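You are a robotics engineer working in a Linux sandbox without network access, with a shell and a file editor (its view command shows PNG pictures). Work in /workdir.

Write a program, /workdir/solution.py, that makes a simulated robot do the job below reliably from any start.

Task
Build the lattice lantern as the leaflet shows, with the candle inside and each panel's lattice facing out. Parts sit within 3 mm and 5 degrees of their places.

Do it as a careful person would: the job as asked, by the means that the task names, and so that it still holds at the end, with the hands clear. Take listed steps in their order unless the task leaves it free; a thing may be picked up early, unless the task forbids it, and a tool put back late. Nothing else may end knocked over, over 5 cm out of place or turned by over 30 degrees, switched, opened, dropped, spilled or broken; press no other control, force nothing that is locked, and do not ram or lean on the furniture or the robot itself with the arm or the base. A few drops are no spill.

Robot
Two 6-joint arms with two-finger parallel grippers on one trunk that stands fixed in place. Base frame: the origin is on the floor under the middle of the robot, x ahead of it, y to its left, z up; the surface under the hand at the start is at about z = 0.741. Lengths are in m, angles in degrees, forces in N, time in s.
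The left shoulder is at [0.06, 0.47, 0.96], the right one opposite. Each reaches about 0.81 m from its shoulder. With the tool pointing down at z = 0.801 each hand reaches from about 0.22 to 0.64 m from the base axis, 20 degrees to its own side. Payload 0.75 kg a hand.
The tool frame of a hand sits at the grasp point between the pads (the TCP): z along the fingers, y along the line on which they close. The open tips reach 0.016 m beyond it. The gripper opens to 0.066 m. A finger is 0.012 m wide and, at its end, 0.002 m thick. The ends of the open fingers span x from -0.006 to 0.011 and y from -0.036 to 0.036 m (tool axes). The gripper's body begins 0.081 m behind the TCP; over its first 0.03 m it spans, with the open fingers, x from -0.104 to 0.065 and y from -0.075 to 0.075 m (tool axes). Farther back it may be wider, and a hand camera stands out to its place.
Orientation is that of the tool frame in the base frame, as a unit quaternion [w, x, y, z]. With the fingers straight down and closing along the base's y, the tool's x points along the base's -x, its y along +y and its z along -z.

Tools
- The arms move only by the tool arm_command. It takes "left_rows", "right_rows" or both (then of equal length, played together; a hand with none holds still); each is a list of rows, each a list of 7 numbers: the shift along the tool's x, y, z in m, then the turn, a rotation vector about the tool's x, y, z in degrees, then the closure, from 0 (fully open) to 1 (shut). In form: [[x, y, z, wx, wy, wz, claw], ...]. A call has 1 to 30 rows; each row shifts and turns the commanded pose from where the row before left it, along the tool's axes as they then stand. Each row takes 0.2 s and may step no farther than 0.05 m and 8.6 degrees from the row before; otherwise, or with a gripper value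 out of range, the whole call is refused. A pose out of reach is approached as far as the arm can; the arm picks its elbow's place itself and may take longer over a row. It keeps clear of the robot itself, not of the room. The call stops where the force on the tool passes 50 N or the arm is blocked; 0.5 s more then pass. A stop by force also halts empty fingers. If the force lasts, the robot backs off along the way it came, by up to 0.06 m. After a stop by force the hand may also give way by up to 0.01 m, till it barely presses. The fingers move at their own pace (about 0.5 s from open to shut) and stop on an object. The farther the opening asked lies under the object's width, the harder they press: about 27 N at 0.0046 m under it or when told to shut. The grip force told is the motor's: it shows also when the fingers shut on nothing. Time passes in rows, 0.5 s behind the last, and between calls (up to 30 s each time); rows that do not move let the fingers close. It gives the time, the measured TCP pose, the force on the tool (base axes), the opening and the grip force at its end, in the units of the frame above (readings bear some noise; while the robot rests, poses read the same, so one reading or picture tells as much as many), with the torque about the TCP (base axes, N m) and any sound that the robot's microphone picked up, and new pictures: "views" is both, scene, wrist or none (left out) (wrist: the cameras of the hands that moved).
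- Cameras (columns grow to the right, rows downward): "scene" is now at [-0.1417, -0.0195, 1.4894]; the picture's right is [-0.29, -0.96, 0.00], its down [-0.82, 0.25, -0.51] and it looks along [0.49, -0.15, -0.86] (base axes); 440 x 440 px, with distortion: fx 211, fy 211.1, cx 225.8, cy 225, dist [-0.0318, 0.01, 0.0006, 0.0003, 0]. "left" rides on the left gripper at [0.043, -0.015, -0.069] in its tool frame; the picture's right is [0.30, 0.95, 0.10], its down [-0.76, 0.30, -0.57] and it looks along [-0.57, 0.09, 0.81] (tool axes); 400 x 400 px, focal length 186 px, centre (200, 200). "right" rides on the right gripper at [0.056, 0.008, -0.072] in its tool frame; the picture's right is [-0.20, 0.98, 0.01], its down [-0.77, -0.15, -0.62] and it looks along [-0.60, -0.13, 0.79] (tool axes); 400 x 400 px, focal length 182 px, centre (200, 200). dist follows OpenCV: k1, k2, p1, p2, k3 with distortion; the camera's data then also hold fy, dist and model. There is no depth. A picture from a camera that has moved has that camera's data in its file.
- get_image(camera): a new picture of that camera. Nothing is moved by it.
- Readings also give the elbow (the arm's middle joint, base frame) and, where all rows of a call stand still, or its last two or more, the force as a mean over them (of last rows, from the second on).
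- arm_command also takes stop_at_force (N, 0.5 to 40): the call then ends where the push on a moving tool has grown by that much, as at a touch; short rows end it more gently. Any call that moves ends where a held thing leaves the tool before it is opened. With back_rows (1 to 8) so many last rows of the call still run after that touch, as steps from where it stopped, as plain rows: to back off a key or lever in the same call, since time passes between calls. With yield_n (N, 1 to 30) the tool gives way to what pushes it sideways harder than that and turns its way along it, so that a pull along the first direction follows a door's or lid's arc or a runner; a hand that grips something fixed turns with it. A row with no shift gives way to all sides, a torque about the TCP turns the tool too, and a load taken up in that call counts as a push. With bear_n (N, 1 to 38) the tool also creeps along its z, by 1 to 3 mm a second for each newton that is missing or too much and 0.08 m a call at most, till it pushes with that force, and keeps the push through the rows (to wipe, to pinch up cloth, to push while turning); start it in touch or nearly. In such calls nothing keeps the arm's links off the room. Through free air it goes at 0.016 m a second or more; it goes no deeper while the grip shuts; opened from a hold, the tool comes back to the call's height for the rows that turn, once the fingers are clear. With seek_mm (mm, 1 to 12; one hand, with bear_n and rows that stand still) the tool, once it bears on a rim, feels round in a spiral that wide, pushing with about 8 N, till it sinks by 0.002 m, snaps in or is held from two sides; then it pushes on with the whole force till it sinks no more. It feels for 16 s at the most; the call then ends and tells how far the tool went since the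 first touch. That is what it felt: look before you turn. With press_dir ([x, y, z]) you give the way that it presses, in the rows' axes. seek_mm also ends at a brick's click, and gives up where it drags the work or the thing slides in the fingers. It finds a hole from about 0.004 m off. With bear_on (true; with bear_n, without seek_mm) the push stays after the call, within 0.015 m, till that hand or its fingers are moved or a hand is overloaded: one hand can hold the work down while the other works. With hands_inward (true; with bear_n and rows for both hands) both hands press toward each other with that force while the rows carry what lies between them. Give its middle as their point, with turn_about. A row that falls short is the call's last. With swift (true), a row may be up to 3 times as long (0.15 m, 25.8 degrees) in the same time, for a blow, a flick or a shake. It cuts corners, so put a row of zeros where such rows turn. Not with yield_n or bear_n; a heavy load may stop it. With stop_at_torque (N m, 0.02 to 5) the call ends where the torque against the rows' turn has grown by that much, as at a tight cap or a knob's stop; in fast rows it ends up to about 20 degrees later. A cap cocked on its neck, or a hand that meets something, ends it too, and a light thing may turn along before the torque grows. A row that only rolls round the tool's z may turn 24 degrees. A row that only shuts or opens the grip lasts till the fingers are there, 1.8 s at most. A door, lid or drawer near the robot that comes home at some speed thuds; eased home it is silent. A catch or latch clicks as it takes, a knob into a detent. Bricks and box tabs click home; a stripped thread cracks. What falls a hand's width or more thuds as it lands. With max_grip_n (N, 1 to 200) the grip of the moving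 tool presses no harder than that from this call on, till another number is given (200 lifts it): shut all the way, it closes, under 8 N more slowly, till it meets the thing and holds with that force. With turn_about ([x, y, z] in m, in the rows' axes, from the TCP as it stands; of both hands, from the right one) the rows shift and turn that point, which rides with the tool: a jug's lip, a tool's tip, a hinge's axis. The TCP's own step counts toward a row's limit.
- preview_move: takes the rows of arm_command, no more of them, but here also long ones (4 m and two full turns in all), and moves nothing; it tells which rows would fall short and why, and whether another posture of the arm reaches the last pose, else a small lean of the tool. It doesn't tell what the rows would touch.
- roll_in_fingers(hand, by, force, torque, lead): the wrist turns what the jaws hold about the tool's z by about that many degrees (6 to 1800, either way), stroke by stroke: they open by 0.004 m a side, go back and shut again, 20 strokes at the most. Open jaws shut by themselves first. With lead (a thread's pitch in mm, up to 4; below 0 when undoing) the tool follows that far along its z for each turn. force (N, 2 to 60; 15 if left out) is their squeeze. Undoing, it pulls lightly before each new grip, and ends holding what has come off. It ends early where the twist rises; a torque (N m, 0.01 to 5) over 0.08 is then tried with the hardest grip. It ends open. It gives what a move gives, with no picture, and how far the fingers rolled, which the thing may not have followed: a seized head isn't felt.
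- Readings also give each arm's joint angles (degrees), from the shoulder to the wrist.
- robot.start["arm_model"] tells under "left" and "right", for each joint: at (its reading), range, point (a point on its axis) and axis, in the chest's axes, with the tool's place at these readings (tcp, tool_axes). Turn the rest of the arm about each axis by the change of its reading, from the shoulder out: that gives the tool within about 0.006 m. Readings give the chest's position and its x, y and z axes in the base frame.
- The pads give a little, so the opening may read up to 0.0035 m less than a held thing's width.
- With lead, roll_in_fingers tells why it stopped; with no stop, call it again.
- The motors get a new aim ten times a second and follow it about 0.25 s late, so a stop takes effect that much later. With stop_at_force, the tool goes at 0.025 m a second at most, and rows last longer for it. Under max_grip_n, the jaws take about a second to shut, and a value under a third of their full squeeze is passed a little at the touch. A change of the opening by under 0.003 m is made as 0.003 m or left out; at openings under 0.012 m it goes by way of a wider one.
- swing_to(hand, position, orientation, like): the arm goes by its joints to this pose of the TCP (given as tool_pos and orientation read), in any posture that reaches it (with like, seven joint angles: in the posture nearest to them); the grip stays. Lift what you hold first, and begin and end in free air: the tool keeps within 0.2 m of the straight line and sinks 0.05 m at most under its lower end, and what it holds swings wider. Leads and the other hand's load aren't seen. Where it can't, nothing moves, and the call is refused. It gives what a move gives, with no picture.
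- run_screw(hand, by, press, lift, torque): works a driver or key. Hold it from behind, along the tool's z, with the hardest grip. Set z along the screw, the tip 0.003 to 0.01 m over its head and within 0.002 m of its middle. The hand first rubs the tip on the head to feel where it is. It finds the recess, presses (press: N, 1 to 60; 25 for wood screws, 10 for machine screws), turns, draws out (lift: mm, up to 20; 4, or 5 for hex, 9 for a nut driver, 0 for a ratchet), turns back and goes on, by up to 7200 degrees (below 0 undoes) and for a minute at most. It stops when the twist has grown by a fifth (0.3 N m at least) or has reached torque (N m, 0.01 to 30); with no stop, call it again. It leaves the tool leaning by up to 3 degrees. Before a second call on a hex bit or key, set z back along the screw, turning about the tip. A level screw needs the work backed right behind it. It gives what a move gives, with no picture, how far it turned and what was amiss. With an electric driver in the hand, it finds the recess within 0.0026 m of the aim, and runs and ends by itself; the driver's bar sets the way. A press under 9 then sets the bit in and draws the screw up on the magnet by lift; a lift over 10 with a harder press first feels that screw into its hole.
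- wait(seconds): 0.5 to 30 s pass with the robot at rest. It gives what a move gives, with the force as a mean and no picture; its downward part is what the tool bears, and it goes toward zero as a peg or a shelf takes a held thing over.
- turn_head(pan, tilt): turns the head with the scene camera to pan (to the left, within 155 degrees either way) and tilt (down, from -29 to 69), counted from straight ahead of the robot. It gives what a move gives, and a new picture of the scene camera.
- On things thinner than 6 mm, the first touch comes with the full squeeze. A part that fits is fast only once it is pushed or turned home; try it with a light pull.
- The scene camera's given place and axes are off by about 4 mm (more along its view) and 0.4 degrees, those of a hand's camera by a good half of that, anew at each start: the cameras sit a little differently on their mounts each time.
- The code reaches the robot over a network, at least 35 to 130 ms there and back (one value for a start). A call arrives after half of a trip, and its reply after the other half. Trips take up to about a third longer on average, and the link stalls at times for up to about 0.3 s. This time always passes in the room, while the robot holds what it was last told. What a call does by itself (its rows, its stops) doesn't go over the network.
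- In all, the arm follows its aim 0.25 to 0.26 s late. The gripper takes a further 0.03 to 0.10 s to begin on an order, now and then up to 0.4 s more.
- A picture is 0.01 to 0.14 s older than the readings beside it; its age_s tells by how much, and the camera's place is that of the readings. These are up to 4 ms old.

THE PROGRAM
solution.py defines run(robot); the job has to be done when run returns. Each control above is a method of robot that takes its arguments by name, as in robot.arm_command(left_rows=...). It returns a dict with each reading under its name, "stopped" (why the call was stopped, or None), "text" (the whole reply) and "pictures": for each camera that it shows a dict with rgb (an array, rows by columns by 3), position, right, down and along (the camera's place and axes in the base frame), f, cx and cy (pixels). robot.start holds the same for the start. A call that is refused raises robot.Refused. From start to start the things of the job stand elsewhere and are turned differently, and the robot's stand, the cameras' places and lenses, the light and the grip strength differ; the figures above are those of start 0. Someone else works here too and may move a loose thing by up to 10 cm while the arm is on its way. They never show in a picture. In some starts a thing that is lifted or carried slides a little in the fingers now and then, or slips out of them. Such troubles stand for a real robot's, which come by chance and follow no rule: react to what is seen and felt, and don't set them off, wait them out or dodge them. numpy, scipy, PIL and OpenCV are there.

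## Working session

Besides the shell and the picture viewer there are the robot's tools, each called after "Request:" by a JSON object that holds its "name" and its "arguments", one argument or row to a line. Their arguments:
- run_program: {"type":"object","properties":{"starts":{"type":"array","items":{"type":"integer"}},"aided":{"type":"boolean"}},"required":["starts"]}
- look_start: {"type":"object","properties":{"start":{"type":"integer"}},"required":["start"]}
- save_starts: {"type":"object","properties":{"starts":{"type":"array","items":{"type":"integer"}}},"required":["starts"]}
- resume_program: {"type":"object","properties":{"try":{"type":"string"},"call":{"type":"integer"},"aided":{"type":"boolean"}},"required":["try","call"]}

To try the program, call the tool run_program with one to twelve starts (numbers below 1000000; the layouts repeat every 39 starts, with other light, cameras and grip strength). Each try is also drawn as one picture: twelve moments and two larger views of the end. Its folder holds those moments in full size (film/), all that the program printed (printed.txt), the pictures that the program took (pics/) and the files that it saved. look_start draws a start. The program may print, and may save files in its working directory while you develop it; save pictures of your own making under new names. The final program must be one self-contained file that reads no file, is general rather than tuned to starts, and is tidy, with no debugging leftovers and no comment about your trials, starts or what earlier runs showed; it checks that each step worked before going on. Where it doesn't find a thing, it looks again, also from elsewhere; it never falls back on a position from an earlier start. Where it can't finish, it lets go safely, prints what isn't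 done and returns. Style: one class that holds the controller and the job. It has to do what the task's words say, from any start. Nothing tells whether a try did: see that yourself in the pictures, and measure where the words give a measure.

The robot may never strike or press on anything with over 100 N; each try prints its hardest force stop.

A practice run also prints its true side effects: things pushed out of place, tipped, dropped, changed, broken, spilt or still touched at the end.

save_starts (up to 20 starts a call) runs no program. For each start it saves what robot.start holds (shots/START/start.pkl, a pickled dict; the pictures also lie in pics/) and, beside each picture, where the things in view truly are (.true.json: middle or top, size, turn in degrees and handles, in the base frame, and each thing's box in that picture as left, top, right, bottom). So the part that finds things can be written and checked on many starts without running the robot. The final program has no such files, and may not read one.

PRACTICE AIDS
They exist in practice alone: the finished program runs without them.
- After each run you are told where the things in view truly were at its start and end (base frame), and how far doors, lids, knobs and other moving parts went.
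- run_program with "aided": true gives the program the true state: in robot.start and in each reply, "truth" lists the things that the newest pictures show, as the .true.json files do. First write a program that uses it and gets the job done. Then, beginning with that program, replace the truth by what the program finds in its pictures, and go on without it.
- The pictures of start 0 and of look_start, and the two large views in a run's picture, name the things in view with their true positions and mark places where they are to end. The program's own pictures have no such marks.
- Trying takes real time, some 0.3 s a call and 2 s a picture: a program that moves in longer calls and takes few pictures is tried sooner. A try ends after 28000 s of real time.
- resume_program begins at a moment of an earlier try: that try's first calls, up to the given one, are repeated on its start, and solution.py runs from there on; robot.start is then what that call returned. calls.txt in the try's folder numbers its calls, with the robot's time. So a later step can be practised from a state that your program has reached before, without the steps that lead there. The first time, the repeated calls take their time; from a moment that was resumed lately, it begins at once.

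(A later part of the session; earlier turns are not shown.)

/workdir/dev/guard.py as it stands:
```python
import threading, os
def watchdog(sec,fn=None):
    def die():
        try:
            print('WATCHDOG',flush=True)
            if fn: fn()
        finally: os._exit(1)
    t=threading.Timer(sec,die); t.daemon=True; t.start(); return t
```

```bash
cd /workdir; cat src/b_see.py
```

```text
class LanternBuilder:
    """Controls both arms and builds the lantern."""

    def __init__(self, robot):
        self.robot = robot
        self.random = np.random.default_rng(0)
        self.table, self.scale = 0.741, 1.0
        self.covariance = np.diag([0.008, 0.05]) ** 2
        self.parts = []
        self.arms = [self.new_arm(name) for name in SIDE]
        self.head = Record(name="scene", mount=camera_pose(robot.start["pictures"]["scene"]))
        self.stands = self.list_parts()
        self.base = self.stands[0]
        self.room, self.shared, self.slides = None, {}, 0
        self.surveyed, self.reviewed = False, True
        self.read(robot.start)

    # ------------------------------------------------------------------------ the estimate

    def new_states(self, deviations):
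        """Adds unknowns to the filter and returns their indices."""
        first = len(self.covariance)
        self.covariance = np.pad(self.covariance, (0, len(deviations)))
        states = np.arange(first, len(self.covariance))
        self.doubt(states, deviations)
        return states

    def doubt(self, states, deviations, afresh=False):
        """Adds uncertainty to some unknowns, or sets it afresh."""
        if afresh:
            self.covariance[states] = 0
            self.covariance[:, states] = 0
        self.covariance[states, states] += deviations ** 2

    def new_arm(self, name):
        start, shoulder, states = self.robot.start, shift(0.06, 0.47 * SIDE[name], 0.96), self.new_states(ARM_ERRORS)
        return Record(
            name=name, shoulder=shoulder, joints=None, aim=None, slack=np.zeros(6), closure=0.0,
            opening=FULL_OPENING, part=None, states=states,
            stand=shoulder, stand_states=states[:6], offsets=np.zeros(6), offset_states=states[6:12],
            mount=inverse(self.told_tool(name, start)) @ camera_pose(start["pictures"][name]), mount_states=states[12:],
            jitter=np.zeros(6), jitter_states=self.new_states(np.zeros(6)))

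    def new_part(self, kind, parent=None, local=None, deviations=np.zeros(6)):
        """A part's local pose counts from the hand that holds it, its parent, or else the table."""
        name = f"{kind} {len(self.all_of(kind)) + 1}"
        part = Record(name=name, kind=kind, parent=parent, arm=None, local=local, home=local, seat=None,
                      fitted=False, fallen=False, states=self.new_states(deviations), sightings=0, misses=0,
                      facing=np.zeros(2), last_seen=None, decoys=[], watched_from=[], fumbles=[])
        self.parts.append(part)
        return part

    def list_parts(self):
        """Enters all that the job needs, and gives the things on which others stand."""
        base, rack, holder = (self.new_part(kind) for kind in ("base", "rack", "holder"))
        for slot in RACK_SLOTS:
            self.new_part("panel", rack, shift(0, slot * MM, 10 * MM), PLAY["rack"])
        for x, y in CORNERS:
            self.new_part("post", holder, shift(35 * x * MM, 35 * y * MM, 16 * MM), PLAY["holder"])
        for kind in ("candle", "rail", "rail", "handle"):
            self.new_part(kind)
        return base, rack, holder

    def all_of(self, kind):
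        return [part for part in self.parts if part.kind == kind]

    def family(self, part):
        return [part] + [child for child in self.parts if child.parent is part]

    def located(self):
        return [part for part in self.parts if (part.parent or part).local is not None]

    def other(self, arm):
        return self.arms[arm is self.arms[0]]

    def tool(self, arm, joints=None):
        """True pose of the tool at the present joint readings, or at the given ones."""
        return arm.stand @ links((arm.joints if joints is None else joints) + arm.offsets)[-1]

    def solve(self, arm, tools):
        """Joint readings at which the tool truly has these poses."""
        return solve_links(inverse(arm.stand) @ tools) - arm.offsets

    def eye(self, camera):
        if camera is self.head:
            return camera.mount
        return self.tool(camera) @ camera.mount @ twist(camera.jitter)

    def pose(self, part):
        if part.arm:
            return self.tool(part.arm) @ part.local
        return (self.pose(part.parent) if part.parent else shift(z=self.table)) @ part.local

    def is_read(self, part):
        """Tells whether it is known which way the part's grooves or lattice face."""
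        return part.kind not in FACES or all(part.facing[axis] >= 1 for axis in FACES[part.kind][3])

    def shape(self, part):
        return SHAPES["unseen post" if part.kind == "post" and not part.sightings else part.kind]

    def hulls(self, part):
        return SHAPES[part.kind].hulls * self.scale

    def middle(self, part):
        return apply(self.pose(part), self.hulls(part)[0]).mean(0)

    def tool_motion(self, arm):
        """How the tool moves in the room with each unknown."""
        motion = np.zeros((6, len(self.covariance)))
        motion[:, arm.stand_states] = adjoint(arm.stand)
        motion[:, arm.offset_states] = joint_twists(arm.stand @ links(arm.joints + arm.offsets))
        return motion

    def part_motion(self, part):
        """How a part moves in the room with each unknown."""
        pose = self.pose(part)
        if part.arm:
            motion = self.tool_motion(part.arm)
        elif part.parent:
            motion = self.part_motion(part.parent)
            motion[:3, 1] += (pose - self.pose(part.parent))[:3, 3]
        else:
            motion = np.zeros((6, len(self.covariance)))
            motion[Z, 0] = 1
        motion[:, part.states] = adjoint(pose)
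        return motion

    def seen_motion(self, part, arm):
        """How a part moves and grows before a hand's camera with each unknown, in the part's axes."""
        motion = self.tool_motion(arm)
        motion[:, arm.mount_states] = motion[:, arm.jitter_states] = adjoint(self.eye(arm))
        motion = adjoint(inverse(self.pose(part))) @ (self.part_motion(part) - motion)
        return np.vstack([motion, np.arange(len(self.covariance)) == 1])

    def correct(self, change):
        """Applies a step of the filter to all that it estimates."""
        self.table += change[0]
        self.scale *= 1 + change[1]
        for arm in self.arms:
            arm.stand = arm.stand @ twist(change[arm.stand_states])
            arm.offsets = arm.offsets + change[arm.offset_states]
            arm.mount = arm.mount @ twist(change[arm.mount_states])
            arm.jitter = arm.jitter + change[arm.jitter_states]
        for part in self.parts:
            if part.local is not None:
                part.local = part.local @ twist(change[part.states])
            if part.parent:
                part.local[:3, 3] *= 1 + change[1]

    # ------------------------------------------------------------------------ tracking

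    def screens(self):
        """Poses and boxes of the parts, which can block a view."""
        return [(self.pose(part), self.shape(part).boxes * self.scale) for part in self.located()]

    def picture(self, camera, shot):
        """A developed picture that knows from where it was taken and where the hands were."""
        picture = develop(shot)
        if camera is self.head:
            camera.mount = camera_pose(shot)
        picture.camera, picture.eye = camera, self.eye(camera)
        picture.hands = [(self.tool(arm), hand_boxes(arm.opening)[:-1 if arm is camera else None])
                         for arm in self.arms]
        return picture

    def in_view(self, picture, points):
        """Tells which points of the room the picture shows."""
        eye = picture.eye
        shown = in_frame(picture, project(picture, apply(inverse(eye), points)))
        for pose, boxes in picture.hands + self.screens():
            if shown.any():
                shown[shown] = ~hidden(points[shown], eye[:3, 3], pose, boxes)
        return shown

    def edges_of(self, part, frame):
        """A part's edges at their true size, with its pose in the wanted axes given as frame."""
        edges = self.shape(part).edges.copy()
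        edges[:, :12] = (edges[:, :12].reshape(-1, 3) @ frame[:3, :3].T).reshape(-1, 12)
        edges[:, :3] = edges[:, :3] * self.scale + frame[:3, 3]
        edges[:, 12] += 100 * self.parts.index(part)
        return edges

    def sight(self, picture, members):
        """The picture, the first member's pose before its camera, and the members' edge points that show."""
        pose = self.pose(members[0])
        edges = np.vstack([self.edges_of(member, inverse(pose) @ self.pose(member)) for member in members])
        view = inverse(picture.eye) @ pose
        sight = inverse(view)[:3, 3] - edges[:, :3]
        pixels, along = trace(picture, view, edges)
        facing = np.maximum((sight * edges[:, 6:9]).sum(1), (sight * edges[:, 9:12]).sum(1)) > 0
        spaced = np.diff(np.cumsum(length(along).clip(0, 1.5)) // 1.5, prepend=0) > 0
        edges = edges[facing & spaced & (length(along) > 0.15) & in_frame(picture, pixels)]
        return picture, view, edges[self.in_view(picture, apply(pose, edges[:, :3]))]

    def sights(self, pictures, members, least):
        """The sights in which more than so many edge points show."""
        return [sight for sight in (self.sight(picture, members) for picture in pictures) if len(sight[2]) > least]

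    def align(self, sights, prior):
        """Searches the prior's range for the twist and growth that lay a part's edges on the pictures'.

        Each sight is a picture, the part's pose before its camera, and the edges that show in it.
        Gives the step and its score.
        """
        values, vectors = np.linalg.eigh(prior)
        basis = (vectors * np.sqrt(values.clip(0))).T
        sights = [(picture, view, balanced(edges)) for picture, view, edges in sights]
        reach = max(length(length(trace(picture, view @ grown(basis), edges)[0]
                                  - trace(picture, view, edges)[0]).mean(1)) for picture, view, edges in sights)
        best, count = np.zeros((1, 7)), int(np.clip(60 * reach ** 2, 150, 5000))
        for width in 1.3 * 0.65 ** np.arange(2 + int(3.5 * np.log(reach + 1))):
            draws = np.vstack([best, np.resize(best, (count, 7)) + self.random.normal(0, width, (count, 7))])
            poses = grown(draws @ basis)
            scores = np.average([edge_match(picture, view @ poses, edges) for picture, view, edges in sights], 0,
                                [len(edges) for _, _, edges in sights]) - 0.002 * (draws ** 2).sum(1)
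            best, count = draws[np.argsort(-scores)[:count // 30]], max(150, count * 2 // 3)
        return best[0] @ basis, scores.max()

    def fit_edges(self, picture, view, edges, prior, step):
        """Refines a twist on the picture's edges; gives its information and the share of edges found."""
        view = view @ grown(step)
        pixels, along = trace(picture, view, edges)
        normals = along[:, ::-1] * [-1, 1] / length(along)[:, None]
        offsets, strengths = edge_peaks(picture, pixels, normals)
        points, numbers = apply(view, edges[:, :3]), edges[:, 12].astype(int)
        slope = np.c_[normals, -(normals * points[:, :2]).sum(1) / points[:, 2]] * picture.focal / points[:, 2:]
        slope = slope @ view[:3, :3]
        jacobian = np.c_[slope, np.cross(edges[:, :3], slope), (slope * edges[:, :3]).sum(1)]
        offsets = offsets + (jacobian @ step)[:, None]
        first, second = cKDTree(pixels).query_pairs(3.0, output_type="ndarray").T
        twins = (numbers[first] != numbers[second]) & (abs((normals[first] * normals[second]).sum(1)) > 0.9)
        bias = np.full(len(edges), 0.15)
        bias[np.r_[first[twins], second[twins]]] = 0.6
        variance = 0.3 ** 2 + np.bincount(numbers)[numbers] * bias ** 2
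        rows = np.arange(len(edges))
        for width in (1.6, 1.3, 1.0, 0.8, 0.7, 0.7):
            errors = offsets - (jacobian @ step)[:, None]
            votes = strengths * np.exp(-0.5 * (errors / width) ** 2)
            nearest = votes.argmax(1)
            weighted = jacobian.T * votes[rows, nearest] / variance
            information, pull = weighted @ jacobian, weighted @ offsets[rows, nearest]
            force = np.linalg.solve(np.eye(7) + information @ prior, pull)
            step = prior @ force
        return Record(information=information, pull=pull, surprise=force @ step,
                      support=np.average((votes[rows, nearest] / 0.4).clip(0, 1), weights=1 / bias))

    def track(self, picture, part):
        """Measures a part, with all that is fitted to it, in a hand's newest picture, and updates the estimate.

        Where a thing on the table doesn't match, the estimate is loosened so that the next picture can mend it.
        """
        family = self.family(part)
        _, view, edges = sight = self.sight(picture, [part] + [child for child in family[1:] if child.fitted])
        if len(edges) < 15:
            return
        motion = self.seen_motion(part, picture.camera)
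        prior = motion @ self.covariance @ motion.T
        step = np.zeros(7)
        if np.sqrt(np.trace(prior[:3, :3])) * picture.focal > length(view[:3, 3]):
            step, _ = self.align([self.sight(picture, family) if family[1:] else sight], prior)
            edges = edges[in_frame(picture, trace(picture, view @ twist(step), edges)[0])]
        fit = self.fit_edges(picture, view, edges, prior, step) if len(edges) >= 15 else None
        resting = not (part.parent or part.arm or part.fallen)
        if not fit or fit.support < (0.8 if resting else 0.58) or fit.surprise > 30:
            part.misses += len(edges) > 25
            if resting and len(edges) > 25:
                self.doubt(part.states, np.sqrt(np.diag(self.on_table(part, 4, 3))))
                self.doubt(picture.camera.states, 0.1 * ARM_ERRORS * (part in self.stands))
            return
        gain = self.covariance @ motion.T @ np.linalg.inv(np.eye(7) + fit.information @ prior)
        self.covariance -= gain @ fit.information @ motion @ self.covariance
        self.covariance = (self.covariance + self.covariance.T) / 2
        self.correct(gain @ fit.pull)
        picture.eye = self.eye(picture.camera)
        part.sightings, part.misses, part.last_seen = part.sightings + 1, 0, self.middle(part)[:2]

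    def read_faces(self, picture, part):
        """Weighs which faces are dark in the middle (groove, lattice), and turns the model to suit."""
        depth, inner, border, axes = FACES[part.kind]
        heights, across = combinations(np.linspace(0.3, 0.82, 10) * self.hulls(part).max(),
                                       np.r_[-border, np.linspace(-inner, inner, 5), border] * self.scale * MM)
        patch = np.column_stack([np.full(len(across), (depth + 0.3) * self.scale * MM), across, heights])
        for axis, side in itertools.product(axes, (1, -1)):
            view = inverse(picture.eye) @ self.pose(part) @ QUARTERS[axis + 1 - side]
            toward = inverse(view)[:3, 3] - patch.mean(0)
            pixels = project(picture, apply(view, patch)).reshape(10, 7, 2)
            rows = self.in_view(picture, apply(picture.eye @ view, patch)).reshape(10, 7).all(1)
            rows &= length(pixels[:, 0] - pixels[:, -1]) > 8
            if rows.sum() >= 3 and toward[X] > max(0.4 * abs(toward[Y]), 0.2 * length(toward)):
                light = lookup(picture.colour[..., 1], pixels)[rows]
                darker = np.median(light[:, [0, -1]].min(1) - light[:, 1:-1].mean(1))
                part.facing[axis] += side * np.clip((darker - 0.2) * 4, -0.7, 0.7)
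        x, y = part.facing < 0
        quarters = 2 * y if part.kind == "panel" else [[0, 3], [1, 2]][int(x)][int(y)]
        part.facing = np.roll(abs(part.facing), quarters)
        self.reframe(part, QUARTERS[quarters])

    def reframe(self, part, change):
        """Moves a part's own axes, and its uncertainty with them."""
        part.local = part.local @ change
        self.covariance[part.states] = adjoint(inverse(change)) @ self.covariance[part.states]
        self.covariance[:, part.states] = self.covariance[:, part.states] @ adjoint(inverse(change)).T

    def refit(self, part, pictures, prior, turns=QUARTERS[:1]):
        """Seeks a part's pose anew in several pictures at once, near each of some turns; gives the score."""
        prior, start, best, found = np.pad(prior, (0, 1)), part.local, 0, part.local
        members = [member for member in self.family(part) if member is part or member.fitted or len(turns) > 1]
        part.sightings += 1
        for guess in turns:
            part.local = start @ guess
            if sights := self.sights(pictures, members, 8):
                step, score = self.align(sights, prior)
                if score > best:
                    best, found = score, part.local @ twist(step)
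        part.local = found if best > CONVINCING else start
        self.doubt(part.states, np.minimum(np.sqrt(np.diag(prior)[:6]), spread(0.8, 1)), afresh=True)
        return best

    def observe(self, arm, shot, leave=()):
        """Updates the estimate from a picture of this hand's camera, leaving some parts out."""
        arm.jitter = np.zeros(6)
        self.doubt(arm.jitter_states, spread(0.2, 0.05), afresh=True)
        self.doubt(arm.stand_states, spread(0.07, 0))
        picture = self.picture(arm, shot)
        roots = [part for part in self.located() if not part.parent]
        for root in sorted(roots, key=lambda part: (part not in self.stands, -len(self.sight(picture, [part])[2]))):
            for part in self.family(root):
                if part not in leave and (part.sightings or part in self.stands or root.kind == "rack"):
                    self.track(picture, part)
                if root.misses:
                    break
        return picture

    # ------------------------------------------------------------------------ searching

    def table_map(self, picture, image, height=0.0):
        """An image's values over the grid of the table top."""
        points = np.dstack([*np.meshgrid(GRID_X, GRID_Y, indexing="ij"), np.full(GRID, self.table + height)])
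        return lookup(image, project(picture, apply(inverse(picture.eye), points)))

    def segment(self, picture):
        """Colours against the table's, how much each pixel looks like the table, and where known parts show."""
        shown = self.table_map(picture, picture.colour)[20:80, 50:-60].reshape(-1, 3)
        shown = shown[shown[:, 1] > 4]
        if len(shown) < 100:
            shown = picture.colour.reshape(-1, 3)
        colour = picture.colour - np.median(shown[shown[:, 0] <= np.percentile(shown[:, 0], 40)], 0)
        bare = np.exp(-0.5 * (colour[..., 0] ** 2 + colour[..., 2] ** 2) / 0.12 ** 2)
        sure = bare ** 8 * (abs(colour[..., 1]) < 0.7)
        colour[..., 1] -= cv2.blur(sure * colour[..., 1], (101, 101)) / (cv2.blur(sure, (101, 101)) + 0.01)
        bare *= np.clip(2.5 - colour[..., 1] / 0.2, 0, 1)
        known, view = np.zeros(bare.shape, np.uint8), inverse(picture.eye)
        for part in self.located():
            for bounds in self.hulls(part):
                corners = project(picture, apply(view @ self.pose(part), box_points(bounds, 1)))
                cv2.fillConvexPoly(known, cv2.convexHull(corners.round().astype(np.int32)), 1)
        return colour, bare, cv2.dilate(known, np.ones((5, 5))).astype(np.float32)

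    def detect(self, picture, part):
        """Searches a picture for a lost part, with all it carries, that stands on the table.

        Gives the best score, and the local pose and the growth that belong to it.
        """
        colour, bare, known = self.segment(picture)
        ground, family = np.maximum(bare, 0.7 * known), self.family(part)
        unlike = np.min([length((colour[..., :2] - np.float32(COLOURS[kind])) / np.float32([0.16, 0.5]))
                         for kind in {member.kind for member in family}], 0)
        likeness = np.exp(-0.5 * unlike ** 2) * (1 - bare) * (1 - known)
        frames = [member.local if member.parent else np.eye(4) for member in family]
        edges = np.vstack([self.edges_of(member, frame) for member, frame in zip(family, frames)])
        core = thinned(edges[:, :3] - 3 * MM * (edges[:, 6:9] + edges[:, 9:12]), 70)
        upper = thinned(edges[np.minimum(edges[:, 8], edges[:, 11]) > -0.5], 110)
        rim = box_points(self.hulls(part)[0] + [[-0.017], [0.017]], 0.025)
        rim = rim[rim[:, Z] == np.unique(rim[:, Z])[1]]
        view = inverse(picture.eye) @ shift(z=self.table)

        def colour_match(places):
            away = 0 if part.last_seen is None else length(places[:, :2, 3] - part.last_seen) / 0.3
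            return (lookup(likeness, project(picture, apply(view @ places, core))).mean(1) / (1 + away ** 4)
                    * lookup(ground, project(picture, apply(view @ places, rim))).mean(1))

        likely = cv2.blur(self.table_map(picture, likeness, self.hulls(part)[0, :, Z].mean()), (3, 3))
        for x, y in part.decoys:
            likely[np.hypot(GRID_X[:, None] - x, GRID_Y - y) < 0.035] = 0
        spots = np.argwhere(likely[:120:2, ::2] > 0.15) * 2
        best = (0, None, 0)
        if not len(spots):
            return best
        index, yaws = combinations(np.arange(len(spots)), np.arange(0, 360 if family[5:] else 180, 7.5) * DEG)
        places = shift(GRID_X[spots[index, 0]], GRID_Y[spots[index, 1]]) @ turn(Z, yaws)
        scores = np.hstack([colour_match(chunk) for chunk in np.array_split(places, len(places) // 4000 + 1)])
        places = places[np.argsort(-scores)[:2500]]
        scores = colour_match(places) * (0.3 + edge_match(picture, view @ places, upper))
        prior = np.diag([*spread((7, 7, 0), (0, 0, 5)) ** 2, self.covariance[1, 1]])
        for _ in range(8):
            place = places[scores.argmax()]
            scores[length(between(place, places) / spread(16, 12)) < 1] = -1
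            part.local = place
            sight = self.sight(picture, family)
            part.local = None
            if len(sight[2]) > 12:
                step, score = self.align([sight], prior)
                score *= colour_match(place @ grown(step[None]))[0]
                if score > best[0]:
                    best = (score, place @ twist(step), step[6])
        return best

    def relief(self):
        """Map of how high the known parts stand over the table."""
        heights = np.zeros(GRID, np.float32)
        for pose, bounds in self.obstacles():
            points = apply(pose, box_points(bounds, 0.7 * CELL))
            cells = ((points[:, :2] - [GRID_X[0], GRID_Y[0]]) / CELL).round().astype(int).clip(0, np.array(GRID) - 1)
            np.maximum.at(heights, tuple(cells.T), points[:, Z] - self.table)
        return heights

    def clues(self, picture, part):
        """How much each pixel looks like a lost part, and the edges that no known part accounts for."""
        colour, bare, known = self.segment(picture)
        unlike = length((colour[..., :2] - np.float32(COLOURS[part.kind])) / np.float32([0.3, 0.8]))
        strange = np.ones(bare.shape, np.uint8)
        for other in self.located():
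            columns, rows = trace(*self.sight(picture, [other]))[0].round().astype(int).T
            strange[rows, columns] = 0
        return (np.exp(-0.5 * unlike ** 2) * (1 - bare) * (1 - 0.15 * known),
                picture.edges * cv2.erode(strange, np.ones((3, 3)))[..., None])

    def landings(self, pictures, part, place, count=150000):
        """Poses in which a fallen part may lie or lean near a place, bred to match the pictures; the best comes first."""
        random, heights, clues = self.random, self.relief(), [self.clues(picture, part) for picture in pictures]
        middle = shift(*-self.hulls(part)[0].mean(0))
        edges = balanced(self.edges_of(part, middle), 60)
        core = thinned(edges[:, :3] - 3 * MM * (edges[:, 6:9] + edges[:, 9:12]), 24)
        hull = apply(middle, np.vstack([box_points(bounds, 0.012) for bounds in self.hulls(part)]))

        def landed(poses, sunk):
            points = apply(poses, hull)
            gap = (points[..., Z] - self.table - self.on_map(heights, points)).min(1)
            return shift(z=gap.clip(-sunk, 0.1 * sunk) - gap) @ poses

        def match(poses, blur):
            total = 0
            for picture, (likeness, strange) in zip(pictures, clues):
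                soft = Record(focal=picture.focal, centre=picture.centre, edges=cv2.GaussianBlur(strange, (0, 0), blur))
                views = inverse(picture.eye) @ poses
                total += (edge_match(soft, views, edges) + 0.02) * lookup(likeness, project(soft, apply(views, core))).mean(1)
            for decoy in part.decoys:
                total *= 1 - 0.5 * (length(poses[:, :2, 3] - decoy) < 0.035)
            return total * (self.on_map(self.room.distances, apply(poses, core))[..., 1] > 0.01).mean(1)

        tilts = random.normal(0, random.choice([0, 0, 20, 20, 60], count)) * DEG
        poses = (shift(*random.normal(place[:2], 0.085, (count, 2)).T, 1) @ turn(Z, random.uniform(-np.pi, np.pi, count))
                 @ turn(Y, tilts) @ random.choice(RESTS[part.kind], count))
        batches = [landed(batch, 0) for batch in np.split(poses, 50)]
        for kept, blur in ((3000, 3), (1500, 2), (1000, 1.2), (600, 0.6)):
            scores = np.hstack([match(batch, blur) for batch in batches])
            poses, scores = np.vstack(batches)[np.argsort(-scores)[:kept]], -np.sort(-scores)[:kept]
            for _ in range(18000 // kept):
                tried = landed(poses @ twist(random.laplace(0, blur * spread(0.9, 1.2), (kept, 6))), 0.02)
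                gains = (match(tried, blur) - scores).clip(0)
                poses[gains > 0], scores = tried[gains > 0], scores + gains
            batches = [poses]
        return poses[np.argsort(-scores)] @ middle

    # ------------------------------------------------------------------------ readings

    @staticmethod
    def told_tool(name, reply):
        pose = shift(*reply[f"{name}_tool_pos"])
        pose[:3, :3] = Rotation.from_quat(np.roll(reply[f"{name}_orientation"], -1)).as_matrix()
        return pose

    def read(self, reply):
        """Takes over a reply's readings; the tool's pose sharpens the rounded joint angles."""
        for arm in self.arms:
            mirror = -SIDE[arm.name]
            joints = np.delete(reply[f"{arm.name}_joint angles"], 2) * [mirror, 1, 1, mirror, 1, mirror] * DEG
            frames = arm.shoulder @ links(joints)
            weights = np.array([8, 8, 8, 1, 1, 1])
            jacobian = weights[:, None] * joint_twists(inverse(frames[-1]) @ frames)
            error = weights * between(frames[-1], self.told_tool(arm.name, reply))
            arm.joints = joints + np.linalg.solve(jacobian.T @ jacobian + np.eye(6), jacobian.T @ error)
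            arm.opening = reply[f"{arm.name}_width"]
```

View /workdir/runs/022_start2/film.png

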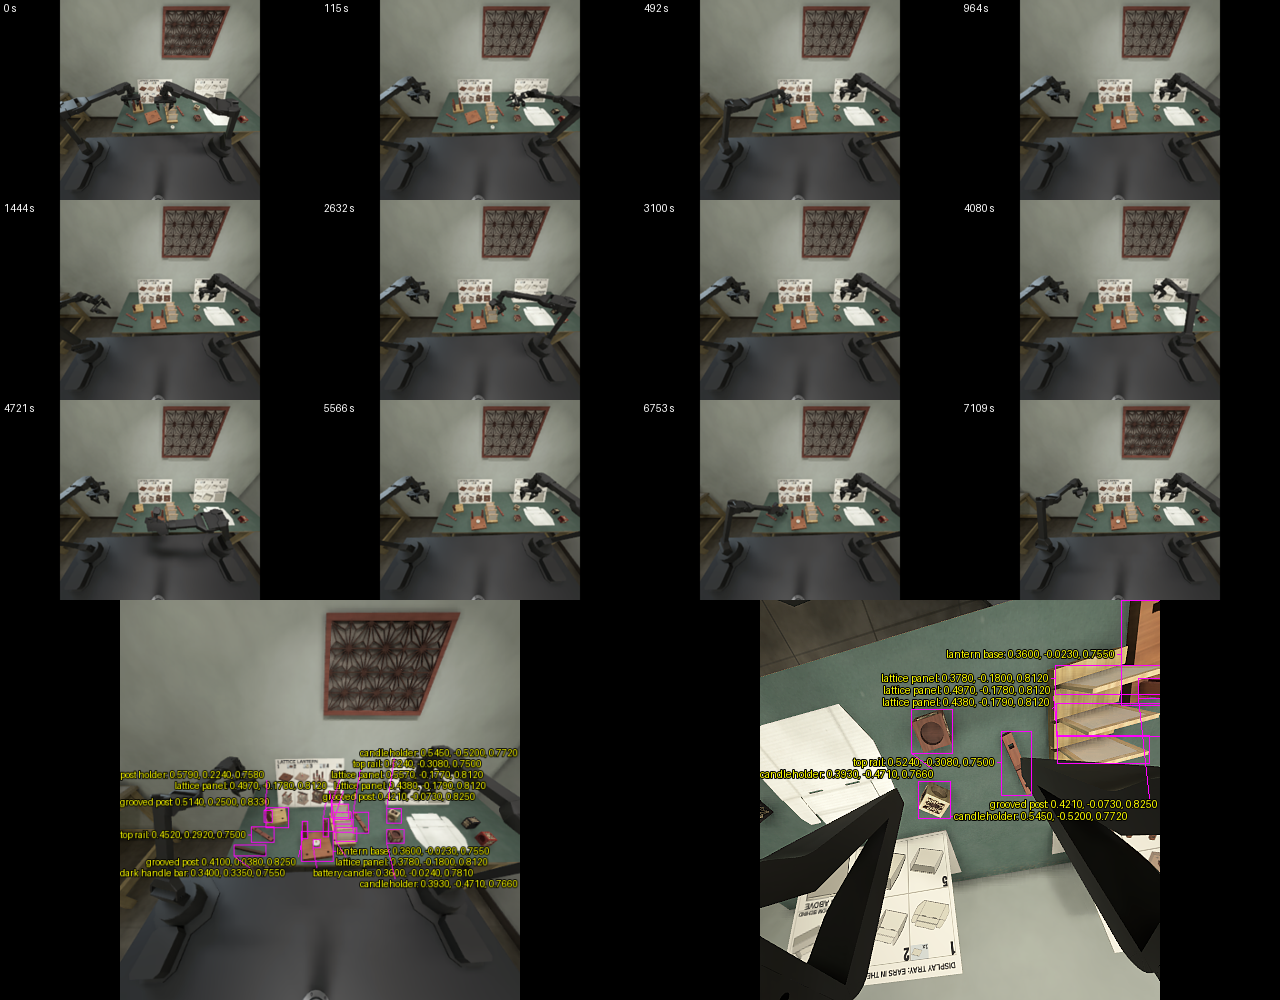

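```bash
cd /workdir/dev; cat vw.py; cat wrap.py; sed -n 1,400p ../runs/022_start2/log.txt | awk '$1>=225 && $1<=420' | cut -c1-220 | head -70
```

```text
from rl import *
import sys
view(sys.argv[1],[int(a) for a in sys.argv[3:] if a!='raw'],float(sys.argv[2]),raw='raw' in sys.argv)
import os; os.environ['OMP_NUM_THREADS']=os.environ['OPENBLAS_NUM_THREADS']='1'
import pickle,time,traceback,shutil,glob
from lantern import *
from guard import watchdog
cv2.setNumThreads(1)
np.set_printoptions(precision=1,suppress=True,linewidth=200)
U=1/spread(1,1)
class Proxy:
    def __init__(s,r): s.r=r; s.start=r.start; s.Refused=r.Refused; s.n=0; s.f=open('calls.pkl','wb'); s.log=open('log.txt','w',buffering=1); s.last=r.start
    def __getattr__(s,k):
        def f(**kw):
            r=getattr(s.r,k)(**kw); s.n+=1; s.last=r
            pickle.dump((s.n,k,kw,{**r,'pictures':{c:{a:b for a,b in p.items() if a!='rgb'} for c,p in r['pictures'].items()}}),s.f); s.f.flush()
            if r.get('stopped') or any(w in r['text'] for w in('out of reach','short','sound','thud','click','itself')):
                s.say('   !!',k,r.get('stopped'),[l[:200] for l in r['text'].split('\n') if not l.startswith(('left_','right_','chest','head','clock'))])
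            return r
        return f
    def say(s,*a): print(s.n,*a,file=s.log)
def state(b): return {k:v for k,v in b.__dict__.items() if k not in('robot','cur')}
class Dev(LanternBuilder):
    cur=None
    def say(s,*a): s.robot.say(*a)
    def dump(s,name,full=False): pickle.dump({k:v for k,v in state(s).items() if full or k not in('room','shared')},open(f'st/{name}.pkl','wb'))
    def observe(s,arm,shot,leave=()):
        s.dump('%03d'%s.robot.n); p=super().observe(arm,shot,leave); m=[f'{q.name}:{q.misses}' for q in s.parts if q.misses and q.name in s.__dict__.setdefault('miss',[])]; s.miss=[]
        if m: s.say('   missed',arm.name,*m)
        return p
    def track(s,pic,p):
        m=p.misses; r=super().track(pic,p)
        if p.misses>m: s.__dict__.setdefault('miss',[]).append(p.name)
        return r
    def fit_next(s):
        s.dump('step%03d'%s.robot.n,True); s.say('=== step',s.undone()[0].kind,'cpu=%.0f'%time.process_time(),'s=%.4f z=%.4f'%(s.scale,s.table)); return super().fit_next()
    def detect(s,pic,p,*a):
        r=super().detect(pic,p,*a); s.say('  detect',p.name,pic.camera.name,'%.2f'%r[0],None if r[1] is None else r[1][:2,3]*1000); return r
    def refit(s,p,pics,*d):
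        a=p.local; r=super().refit(p,pics,*d); s.say('  refit',p.name,'%.2f'%r,between(a,p.local)*U); return r
    def align(s,*a):
        r=super().align(*a); s.lastscore=r[1]; return r
    def confirm(s,root,pics):
        s.lastscore=9
        try: return super().confirm(root,pics)
        finally: P=s.pose(root); s.say('   confirm',root.name,'%.2f'%s.lastscore,P[:2,3]*1000,'%.1f'%np.degrees(np.arctan2(P[1,0],P[0,0])),*(['now',between(s.above(s.cur,0),s.pose(s.cur))*U] if s.cur else []))
    def grip(s,arm,p,g,skew=0.):
        s.say(' pass' if p.arm else ' pick',p.name,arm.name,'tilt %.0f'%np.degrees(np.arccos(-g[2,2])),(g@PINCH)[:3,3]*1000,'skew %.0f'%(skew/DEG))
        r=super().grip(arm,p,g,skew); s.say('  closed w=%.1f'%(arm.opening*1000),between(s.pose(p)@g,s.tool(arm))*U); return r
    def better_place(s,p):
        r=super().better_place(p)
        if r: s.say(' slide',p.name,r.arm.name,s.pose(p)[:2,3]*1000,r.way[-1][:2,3]*1000,'%.0f'%(between(s.pose(p),r.way[-1])[5]/DEG),[q.name for q in r.in_way])
        return r
    def set_down(s,p,*a):
        super().set_down(p,*a); s.say(' set down',p.name,p.local[:2,3]*1000)
    def insert(s,p):
        s.say(' insert',p.name,p.arm.name,p.seat[:3,3]*1000); s.cur=p
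        try: return super().insert(p)
        finally: s.cur=None
    def check_seat(s,p,pics):
        s.say(' check',p.name); super().check_seat(p,pics); s.say(' placed',p.name)
    def pass_ledge(s,p,ledge,drift):
        r=super().pass_ledge(p,ledge,drift); s.pecks+=1; s.say('      peck',round(ledge[0]/s.scale*1000),'drift',-drift*1000,'IN' if r is None else r*1000); return r
    def sink(s,p):
        s.pecks=0
        try: return super().sink(p)
        finally: s.say('  PECKS',p.kind,s.pecks)
    def lower(s,p,h,*a,**k):
        super().lower(p,h,*a,**k); s.say('      low ','%.1f'%(h*1000),s.offset(p)*U)
def run(robot,B=Dev,limit=3000,resume=None):
    watchdog(limit); os.makedirs('st',exist_ok=True); shutil.copy('/workdir/dev/lantern.py','lantern_used.txt'); px=Proxy(robot)
    if robot.start['clock']>1:
        b=B.__new__(B); b.__dict__.update(pickle.load(open(resume,'rb'))); b.robot=px; px.n=int(resume.split('step')[-1][:-4])
    else: b=B(px)
    import lantern; lantern.print=lambda *a:(px.say('PRINT',*a),print(px.n,*a,flush=True))
    try: b.build()
    except Exception: px.say(traceback.format_exc()); print(traceback.format_exc()[-600:])
    b.dump('end',True); px.say('END fitted',sum(p.fitted for p in b.parts),'cpu %.0f'%time.process_time()); print('fitted',sum(p.fitted for p in b.parts))
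227   refit holder 1 0.66 [0.  0.9 0.  0.  0.  0.1]
227  pick post 2 left tilt 24 [  0.    0.  116.1] skew 0
231    confirm holder 1 0.49 [584.9 223. ] 101.7
236   closed w=20.9 [-0.7  0.4  0.1 -0.1  0.3 -0.1]
238 INJECT post 2 [ 5.1 -1.  21.7]
240 PRINT Trouble: post 2 has slipped out of the fingers
240 === step post cpu=35 s=1.0690 z=0.7414
248    missed left handle 1:1
257   refit post 2 0.18 [ 0.  0.  0.  0.  0. -0.]
257   refit post 2 0.10 [ 0.  0.  0. -0.  0.  0.]
257   refit post 2 0.08 [ 0. -0.  0.  0. -0.  0.]
257   refit post 2 0.09 [ 0.  0.  0. -0.  0.  0.]
257   refit post 2 0.08 [0. 0. 0. 0. 0. 0.]
257   refit post 2 0.09 [-0. -0.  0. -0.  0.  0.]
271   refit post 2 0.24 [ 7.5  3.4  2.1 -1.8 -3.  93.6]
271   refit post 2 0.14 [ 0.  0. -0.  0. -0.  0.]
271   refit post 2 0.13 [-0.  0.  0.  0.  0. -0.]
271   refit post 2 0.08 [-0. -0.  0. -0.  0.  0.]
271   refit post 2 0.15 [ 0.  0.  0.  0. -0.  0.]
271   refit post 2 0.14 [ 0.  0.  0. -0.  0. -0.]
275    missed left post 3:1
278    missed left handle 1:1
280    missed left post 3:2
285   refit post 2 0.16 [-0.  0.  0.  0. -0. -0.]
285   refit post 2 0.10 [ 0. -0. -0.  0.  0. -0.]
285   refit post 2 0.18 [ 0.  0. -0. -0.  0. -0.]
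285   refit post 2 0.28 [-14.4  -5.4  -2.4  -2.1   8.   94.6]
285   refit post 2 0.05 [-0.  0.  0. -0.  0.  0.]
285   refit post 2 0.39 [  0.9 -16.2  -1.1  -3.    1.5  59.3]
290    missed left base 1:1 post 3:1
290   refit post 2 0.20 [-0.  0.  0. -0. -0. -0.]
297    missed left handle 1:1
306    missed left handle 1:1
306   refit post 2 0.17 [ 0.  0.  0.  0.  0. -0.]
306   refit post 2 0.18 [ 0. -0.  0.  0. -0. -0.]
306   refit post 2 0.07 [ 0.  0.  0. -0. -0.  0.]
306   refit post 2 0.05 [ 0.  0.  0.  0. -0.  0.]
306   refit post 2 0.17 [ 0.  0. -0. -0.  0. -0.]
306   refit post 2 0.08 [-0.  0.  0. -0. -0. -0.]
320   refit post 2 0.14 [ 0.  0.  0. -0.  0.  0.]
320   refit post 2 0.14 [-0. -0.  0. -0.  0. -0.]
320   refit post 2 0.13 [ 0. -0.  0. -0.  0.  0.]
320   refit post 2 0.18 [ 0.  0. -0. -0. -0. -0.]
320   refit post 2 0.10 [ 0.  0. -0. -0.  0. -0.]
320   refit post 2 0.09 [-0. -0.  0.  0. -0.  0.]
324    missed left post 3:2
327    missed left handle 1:1
329    missed left panel 2:1 post 3:3
334   refit post 2 0.17 [-0.  0.  0. -0.  0. -0.]
334   refit post 2 0.13 [ 0.  0.  0. -0. -0. -0.]
334   refit post 2 0.18 [ 0. -0.  0. -0.  0.  0.]
334   refit post 2 0.02 [-0. -0.  0. -0. -0. -0.]
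334   refit post 2 0.05 [-0. -0.  0. -0.  0. -0.]
334   refit post 2 0.29 [   2.6    0.7    3.1   -4.1    4.6 -122.9]
337    missed right post 3:1
344    missed right post 3:2
349   refit post 2 0.15 [ 0.  0.  0.  0. -0. -0.]
349   refit post 2 0.27 [11.6  5.1  8.4 -1.  -5.2 60. ]
349   refit post 2 0.13 [ 0.  0.  0. -0.  0.  0.]
349   refit post 2 0.09 [ 0.  0.  0.  0. -0. -0.]
349   refit post 2 0.12 [ 0.  0. -0. -0. -0. -0.]
349   refit post 2 0.20 [ 0.  0.  0. -0.  0.  0.]
357    missed right post 3:3
359    missed right post 3:4
361   refit post 2 0.17 [ 0.  0.  0. -0. -0. -0.]
361   refit post 2 0.25 [  11.7    4.4    1.4    4.     5.2 -145.2]
361   refit post 2 0.14 [0. 0. 0. 0. 0. 0.]
361   refit post 2 0.24 [ -6.1   6.2   2.6   1.9  11.9 -27.7]
361   refit post 2 0.08 [ 0. -0.  0.  0. -0. -0.]
361   refit post 2 0.16 [ 0.  0.  0. -0.  0. -0.]
```

```bash
cd /workdir/dev; ls ../runs/022_start2/st | awk -F. '$1>=238 && $1<=272' | tr '\n' ' '; python vw.py 022_start2 1.2 246 248 250 253 255 257
```

```text
246.pkl 248.pkl 250.pkl 253.pkl 255.pkl 257.pkl 259.pkl 261.pkl 263.pkl 265.pkl 268.pkl 271.pkl 
```

View /workdir/v/a.png

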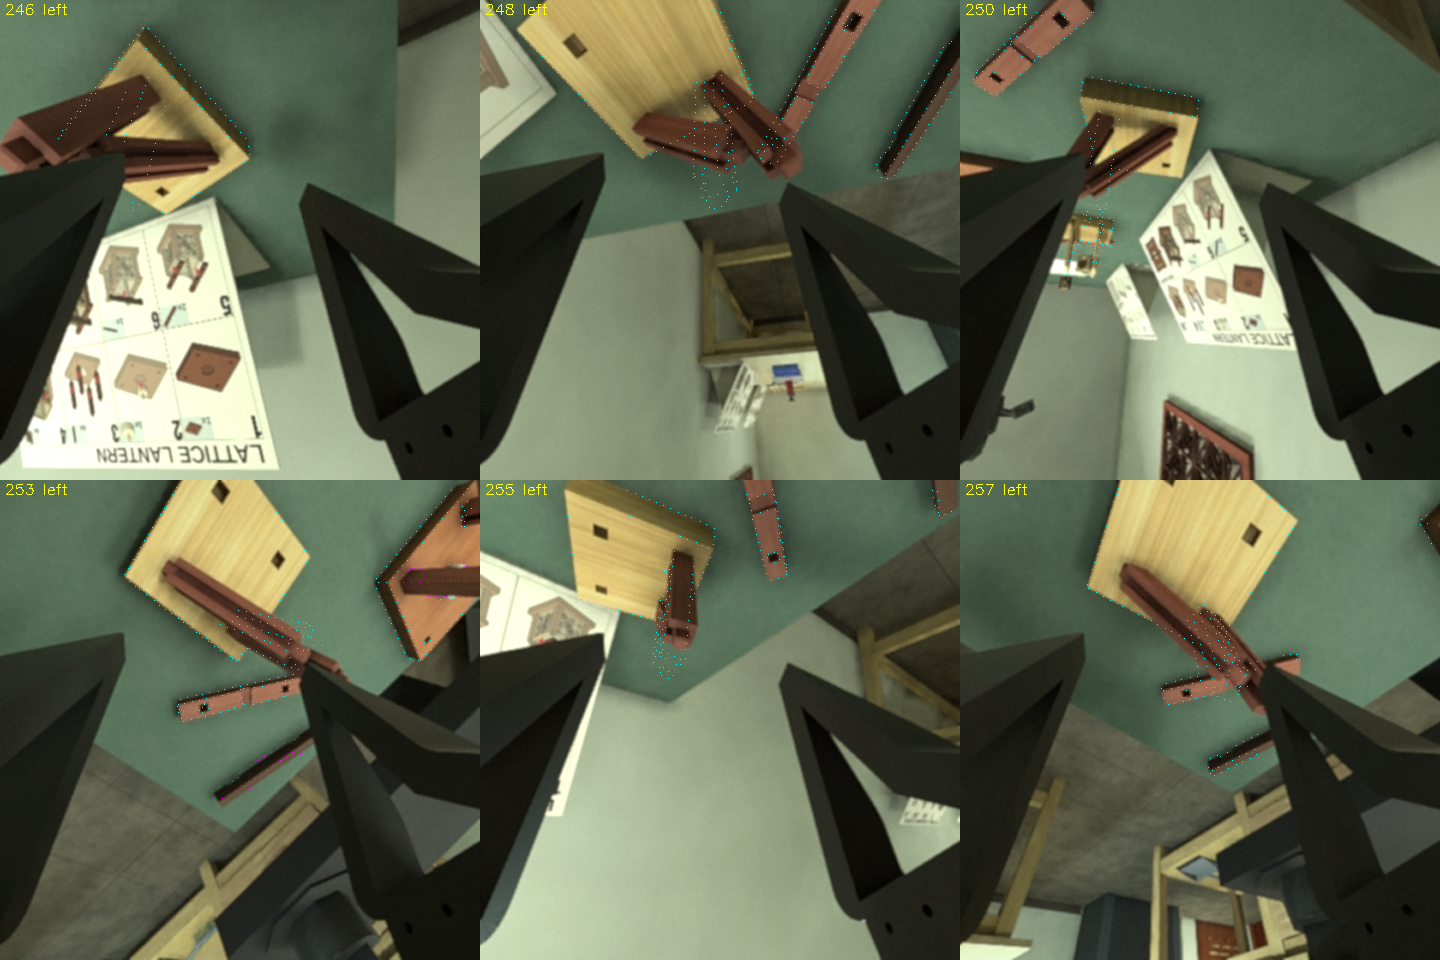

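```bash
cd /workdir/dev; awk '$1>=186 && $1<=520' ../runs/022_start22/log.txt | grep -v "missed\|  low " | cut -c1-170 | head -150
```

```text
186 INJECT post 4 [-2.7 -8.  14.4]
188 PRINT Trouble: post 4 has slipped out of the fingers
188 === step post cpu=31 s=0.9681 z=0.7466
205   refit post 4 0.46 [  0.    0.5  -0.8   0.1   0.3 -89.6]
205   refit post 4 0.29 [-0.6 -0.9 -4.   2.6 -0.6  1.3]
205   refit post 4 0.27 [-0.9  2.   0.3  7.1 -2.7 84.6]
210   refit post 4 0.45 [ 0.7 -0.1  0.5 -0.2 -0.7  0.8]
223 PRINT Trouble: it cannot be told which way post 4 faces
223 === step post cpu=45 s=0.9681 z=0.7466
228   refit post 4 0.52 [-0.7 -0.6  0.4 -0.3  0.5  1.1]
243 PRINT Trouble: it cannot be told which way post 4 faces
243 === step post cpu=46 s=0.9680 z=0.7467
247   refit post 4 0.52 [ 0.6  0.2  0.2  0.  -0.2  0. ]
262 PRINT Trouble: it cannot be told which way post 4 faces
262 === step post cpu=48 s=0.9681 z=0.7467
266   refit post 4 0.53 [ 0.8  0.2  0.2  0.1 -0.6 -0.2]
278  pick post 4 left tilt 120 [ 0. -0. 23.] skew 0
282    confirm post 4 0.49 [605.7 272. ] -135.7
291   closed w=18.9 [-0.4 -0.7 -0.7 -0.1 -0.  -0. ]
299   refit post 4 0.37 [ 2.4  0.  -0.2 -0.2 -3.8  0.6]
299  pass post 4 right tilt 0 [  0.    0.  103.7] skew 0
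304   refit post 4 0.40 [-0.2  0.   1.4 -0.   0.6 -0.2]
310   closed w=18.9 [ 0.4  0.   1.  -0.2 -0.2 -0.1]
312  insert post 4 right [-50.3  50.3   9.7]
320   refit post 4 0.37 [ 0.3  0.2  0.5  0.2 -0.  -1.5]
320    confirm base 1 0.60 [360.7  32.9] 115.8 now [ 1.3  0.5 30.5 -2.   0.7 -1.7]
323   refit post 4 0.24 [-0.4 -0.9 -0.3 -1.1 -0.1 -0.6]
323    confirm base 1 0.60 [360.6  32.9] 115.8 now [-2.8 -0.4 16.5 -1.8  1.3 -0.5]
328   refit post 4 0.26 [-1.1 -0.9  1.3 -0.5  0.7 -1.9]
328    confirm base 1 0.59 [360.1  32.5] 115.7 now [-0.9 -0.6 19.1 -0.7  0.8 -1. ]
328       peck 12 drift [-0. -0.] [1.2 0.2]
333   refit post 4 0.26 [-0.5 -0.4 -0.5  0.2  0.1 -2.2]
333    confirm base 1 0.61 [359.9  32.3] 116.0 now [ 0.2 -0.7 18.6 -0.2  0.2 -1.3]
333       peck 12 drift [ 0.2 -0. ] [1.  0.2]
339   refit post 4 0.26 [-2.  -0.5  0.6  0.2  0.8 -1.5]
339    confirm base 1 0.60 [359.4  32. ] 116.1 now [-2.  -0.5 17.6 -0.4  1.3 -0.8]
339       peck 12 drift [0.6 0.2] [2.7 0.7]
345   refit post 4 0.24 [-1.2  0.  -0.1  0.5  0.5 -1.8]
345    confirm base 1 0.60 [357.9  31.7] 117.2 now [-0.6 -0.8 17.7  0.2  0.9 -3. ]
345       peck 12 drift [0.  0.1] [2.  0.8]
351   refit post 4 0.24 [-0.9  0.2  0.8  0.6  0.7 -1.5]
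351    confirm base 1 0.60 [357.9  31.7] 117.2 now [-0.6 -0.2 18.9  0.1  1.1 -0.6]
351       peck 12 drift [1.3 0.4] [1.1 0.6]
356   refit post 4 0.23 [-5.5 -0.5  1.5  0.6  2.9 -0.9]
356    confirm base 1 0.60 [357.9  31.8] 117.2 now [-4.9 -1.5 19.5  0.2  2.6 -0.1]
356       peck 12 drift [0.1 1.1] [6.  0.3]
365   refit post 4 0.23 [-6.2 -0.6  1.6  0.   3.5 -0.9]
365    confirm base 1 0.62 [357.9  31.8] 117.2 now [-6.2 -0.9 18.5 -0.3  3.7  0.3]
365       peck 12 drift [0.3 0.7] [ 5.4 -0.5]
370   refit post 4 0.23 [-4.7 -1.5 -0.8 -0.6  2.8 -0.3]
370    confirm base 1 0.62 [358.   31.9] 117.2 now [-5.4 -1.7 16.6 -0.7  2.7  0.3]
370       peck 12 drift [0.4 0.6] [4.3 0.8]
375   refit post 4 0.22 [ 0.  0.  0.  0.  0. -0.]
375   refit post 4 0.22 [ 0.  0.  0.  0.  0. -0.]
375   PECKS post 8
376 PRINT Trouble: post 4 cannot be made out in the fingers
382   refit base 1 0.60 [ 0.  -0.   0.   0.   0.  -0.1]
382 === step post cpu=57 s=0.9680 z=0.7467
382  insert post 4 right [-50.3  50.3   9.7]
388   refit post 4 0.23 [-3.3  5.4  0.8  2.8  1.3 -1.4]
388    confirm base 1 0.60 [358.1  31.9] 117.2 now [-3.5  4.6 28.7  2.6  0.9 -1. ]
391   refit post 4 0.25 [-10.4   0.7  -1.3   0.2   5.5  -1. ]
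391    confirm base 1 0.59 [358.2  31.9] 117.2 now [-10.1   0.2  16.9   0.2   4.3   0. ]
402   refit post 4 0.29 [-3.1 -0.6 -0.8  0.   2.7 -0.5]
402    confirm base 1 0.60 [358.2  31.9] 117.2 now [-3.  -2.2 17.8 -0.3  0.9  0.2]
402       peck 12 drift [-0. -0.] [3.9 0.1]
409   refit post 4 0.28 [-1.3 -0.4  0.6 -0.1  3.1 -1.3]
409    confirm base 1 0.60 [358.2  31.9] 117.2 now [-2.8 -0.8 17.6 -0.   2.3 -0.7]
409       peck 12 drift [0.6 0.3] [3.5 0.4]
414   refit post 4 0.27 [-3.7  0.5  3.2 -0.   3.9 -2. ]
414    confirm base 1 0.59 [358.2  32. ] 117.2 now [-3.9  1.7 22.1 -0.3  3.6 -1.8]
414       peck 12 drift [0.9 0.5] [1.4 1.5]
420   refit post 4 0.26 [ 4.7  0.3 -2.3  0.2 -2.1 -1.4]
420    confirm base 1 0.59 [358.2  32. ] 117.2 now [ 3.4 -0.  14.6 -0.5 -3.6 -1. ]
420       peck 12 drift [0.7 0.2] [4.4 1.4]
426   refit post 4 0.25 [-0.7 -0.3 -2.7 -0.2  2.2 -2.2]
426    confirm base 1 0.61 [358.2  32. ] 117.2 now [-2.3 -0.3 14.8  0.1  1.9 -1.1]
426       peck 12 drift [1.  0.9] [ 3.4 -0.7]
430   refit post 4 0.22 [-0. -0.  0. -0.  0.  0.]
430   refit post 4 0.23 [-17.9   2.6 -17.1   1.1   8.4  -1.8]
430    confirm base 1 0.57 [358.3  32. ] 117.2 now [-18.4   4.1  -7.2   0.7   6.9  -0.9]
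430       peck 12 drift [ 0.2 -0.6] IN
430   PECKS post 6
434  check post 4
434   refit post 4 0.22 [0. 0. 0. 0. 0. 0.]
439   refit post 4 0.18 [0. 0. 0. 0. 0. 0.]
442   refit post 4 0.17 [0. 0. 0. 0. 0. 0.]
444 PRINT Trouble: post 4 does not sit in its seat
444 === step post cpu=62 s=0.9680 z=0.7467
461   refit post 4 0.41 [ 0.1 -0.3  0.1 -0.2  0.1 89.8]
461   refit post 4 0.22 [-17.5   3.3   1.1   2.5   3.6   0.2]
461   refit post 4 0.10 [-0. -0. -0.  0.  0.  0.]
461   refit post 4 0.17 [0. 0. 0. 0. 0. 0.]
461   refit post 4 0.13 [0. 0. 0. 0. 0. 0.]
461   refit post 4 0.19 [ 0.  0.  0. -0.  0. -0.]
465   refit post 4 0.47 [-0.2  0.9  0.5  0.2  0.2 -1.1]
473  pick post 4 right tilt 0 [  0.    0.  103.7] skew 0
476    confirm post 4 0.44 [345.2 -39.6] -48.3
481   closed w=18.6 [ 0.5  0.6 -0.4 -0.5 -0.1  0.4]
482  insert post 4 right [-50.3  50.3   9.7]
487   refit post 4 0.45 [ 0.1 -1.2  1.  -0.9 -0.7  0.3]
487    confirm base 1 0.59 [358.1  32.1] 117.2 now [ 0.  -1.3 30.8 -1.3 -0.4  0.7]
490   refit post 4 0.48 [-0.1  0.   0.6  0.2 -0.1  0.4]
490    confirm base 1 0.60 [358.2  32.2] 117.2 now [ 1.2 -0.3 20.2 -0.9 -0.   0.6]
495   refit post 4 0.42 [ 0.1  0.2  1.   1.1 -0.4 -0.6]
495    confirm base 1 0.61 [358.1  32.2] 117.2 now [ 0.1 -0.1  8.6  1.7 -0.2 -0.7]
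495       peck 12 drift [-0. -0.] IN
496   PECKS post 1
500  check post 4
500   refit post 4 0.47 [ 0.2 -0.5  0.4 -0.1 -0.3 -0.4]
500  placed post 4
500 === step post cpu=89 s=0.9680 z=0.7469
507   refit holder 1 0.62 [ 0.1 -0.1  0.   0.   0.   0. ]
507  pick post 3 left tilt 12 [  0.    0.  104.8] skew 0
510    confirm holder 1 0.46 [544.5 376.6] 172.6
515   closed w=18.6 [ 0.2  0.6 -0.4 -0.4 -0.1  0. ]
516  insert post 3 left [-50.3 -50.3   9.7]
```

```bash
cd /workdir/dev; ls ../runs/022_start22/st | awk -F. '$1>=205 && $1<=340' | tr '\n' ' '; python vw.py 022_start22 1.2 210 214 266 299 320 328
```

```text
205.pkl 207.pkl 210.pkl 213.pkl 215.pkl 218.pkl 220.pkl 223.pkl 226.pkl 228.pkl 230.pkl 234.pkl 237.pkl 240.pkl 243.pkl 245.pkl 247.pkl 249.pkl 253.pkl 256.pkl 259.pkl 262.pkl 264.pkl 266.pkl 268.pkl 272.pkl 275.pkl 278.pkl 282.pkl 298.pkl 299.pkl 303.pkl 304.pkl 319.pkl 320.pkl 322.pkl 323.pkl 327.pkl 328.pkl 332.pkl 333.pkl 338.pkl 339.pkl 
```

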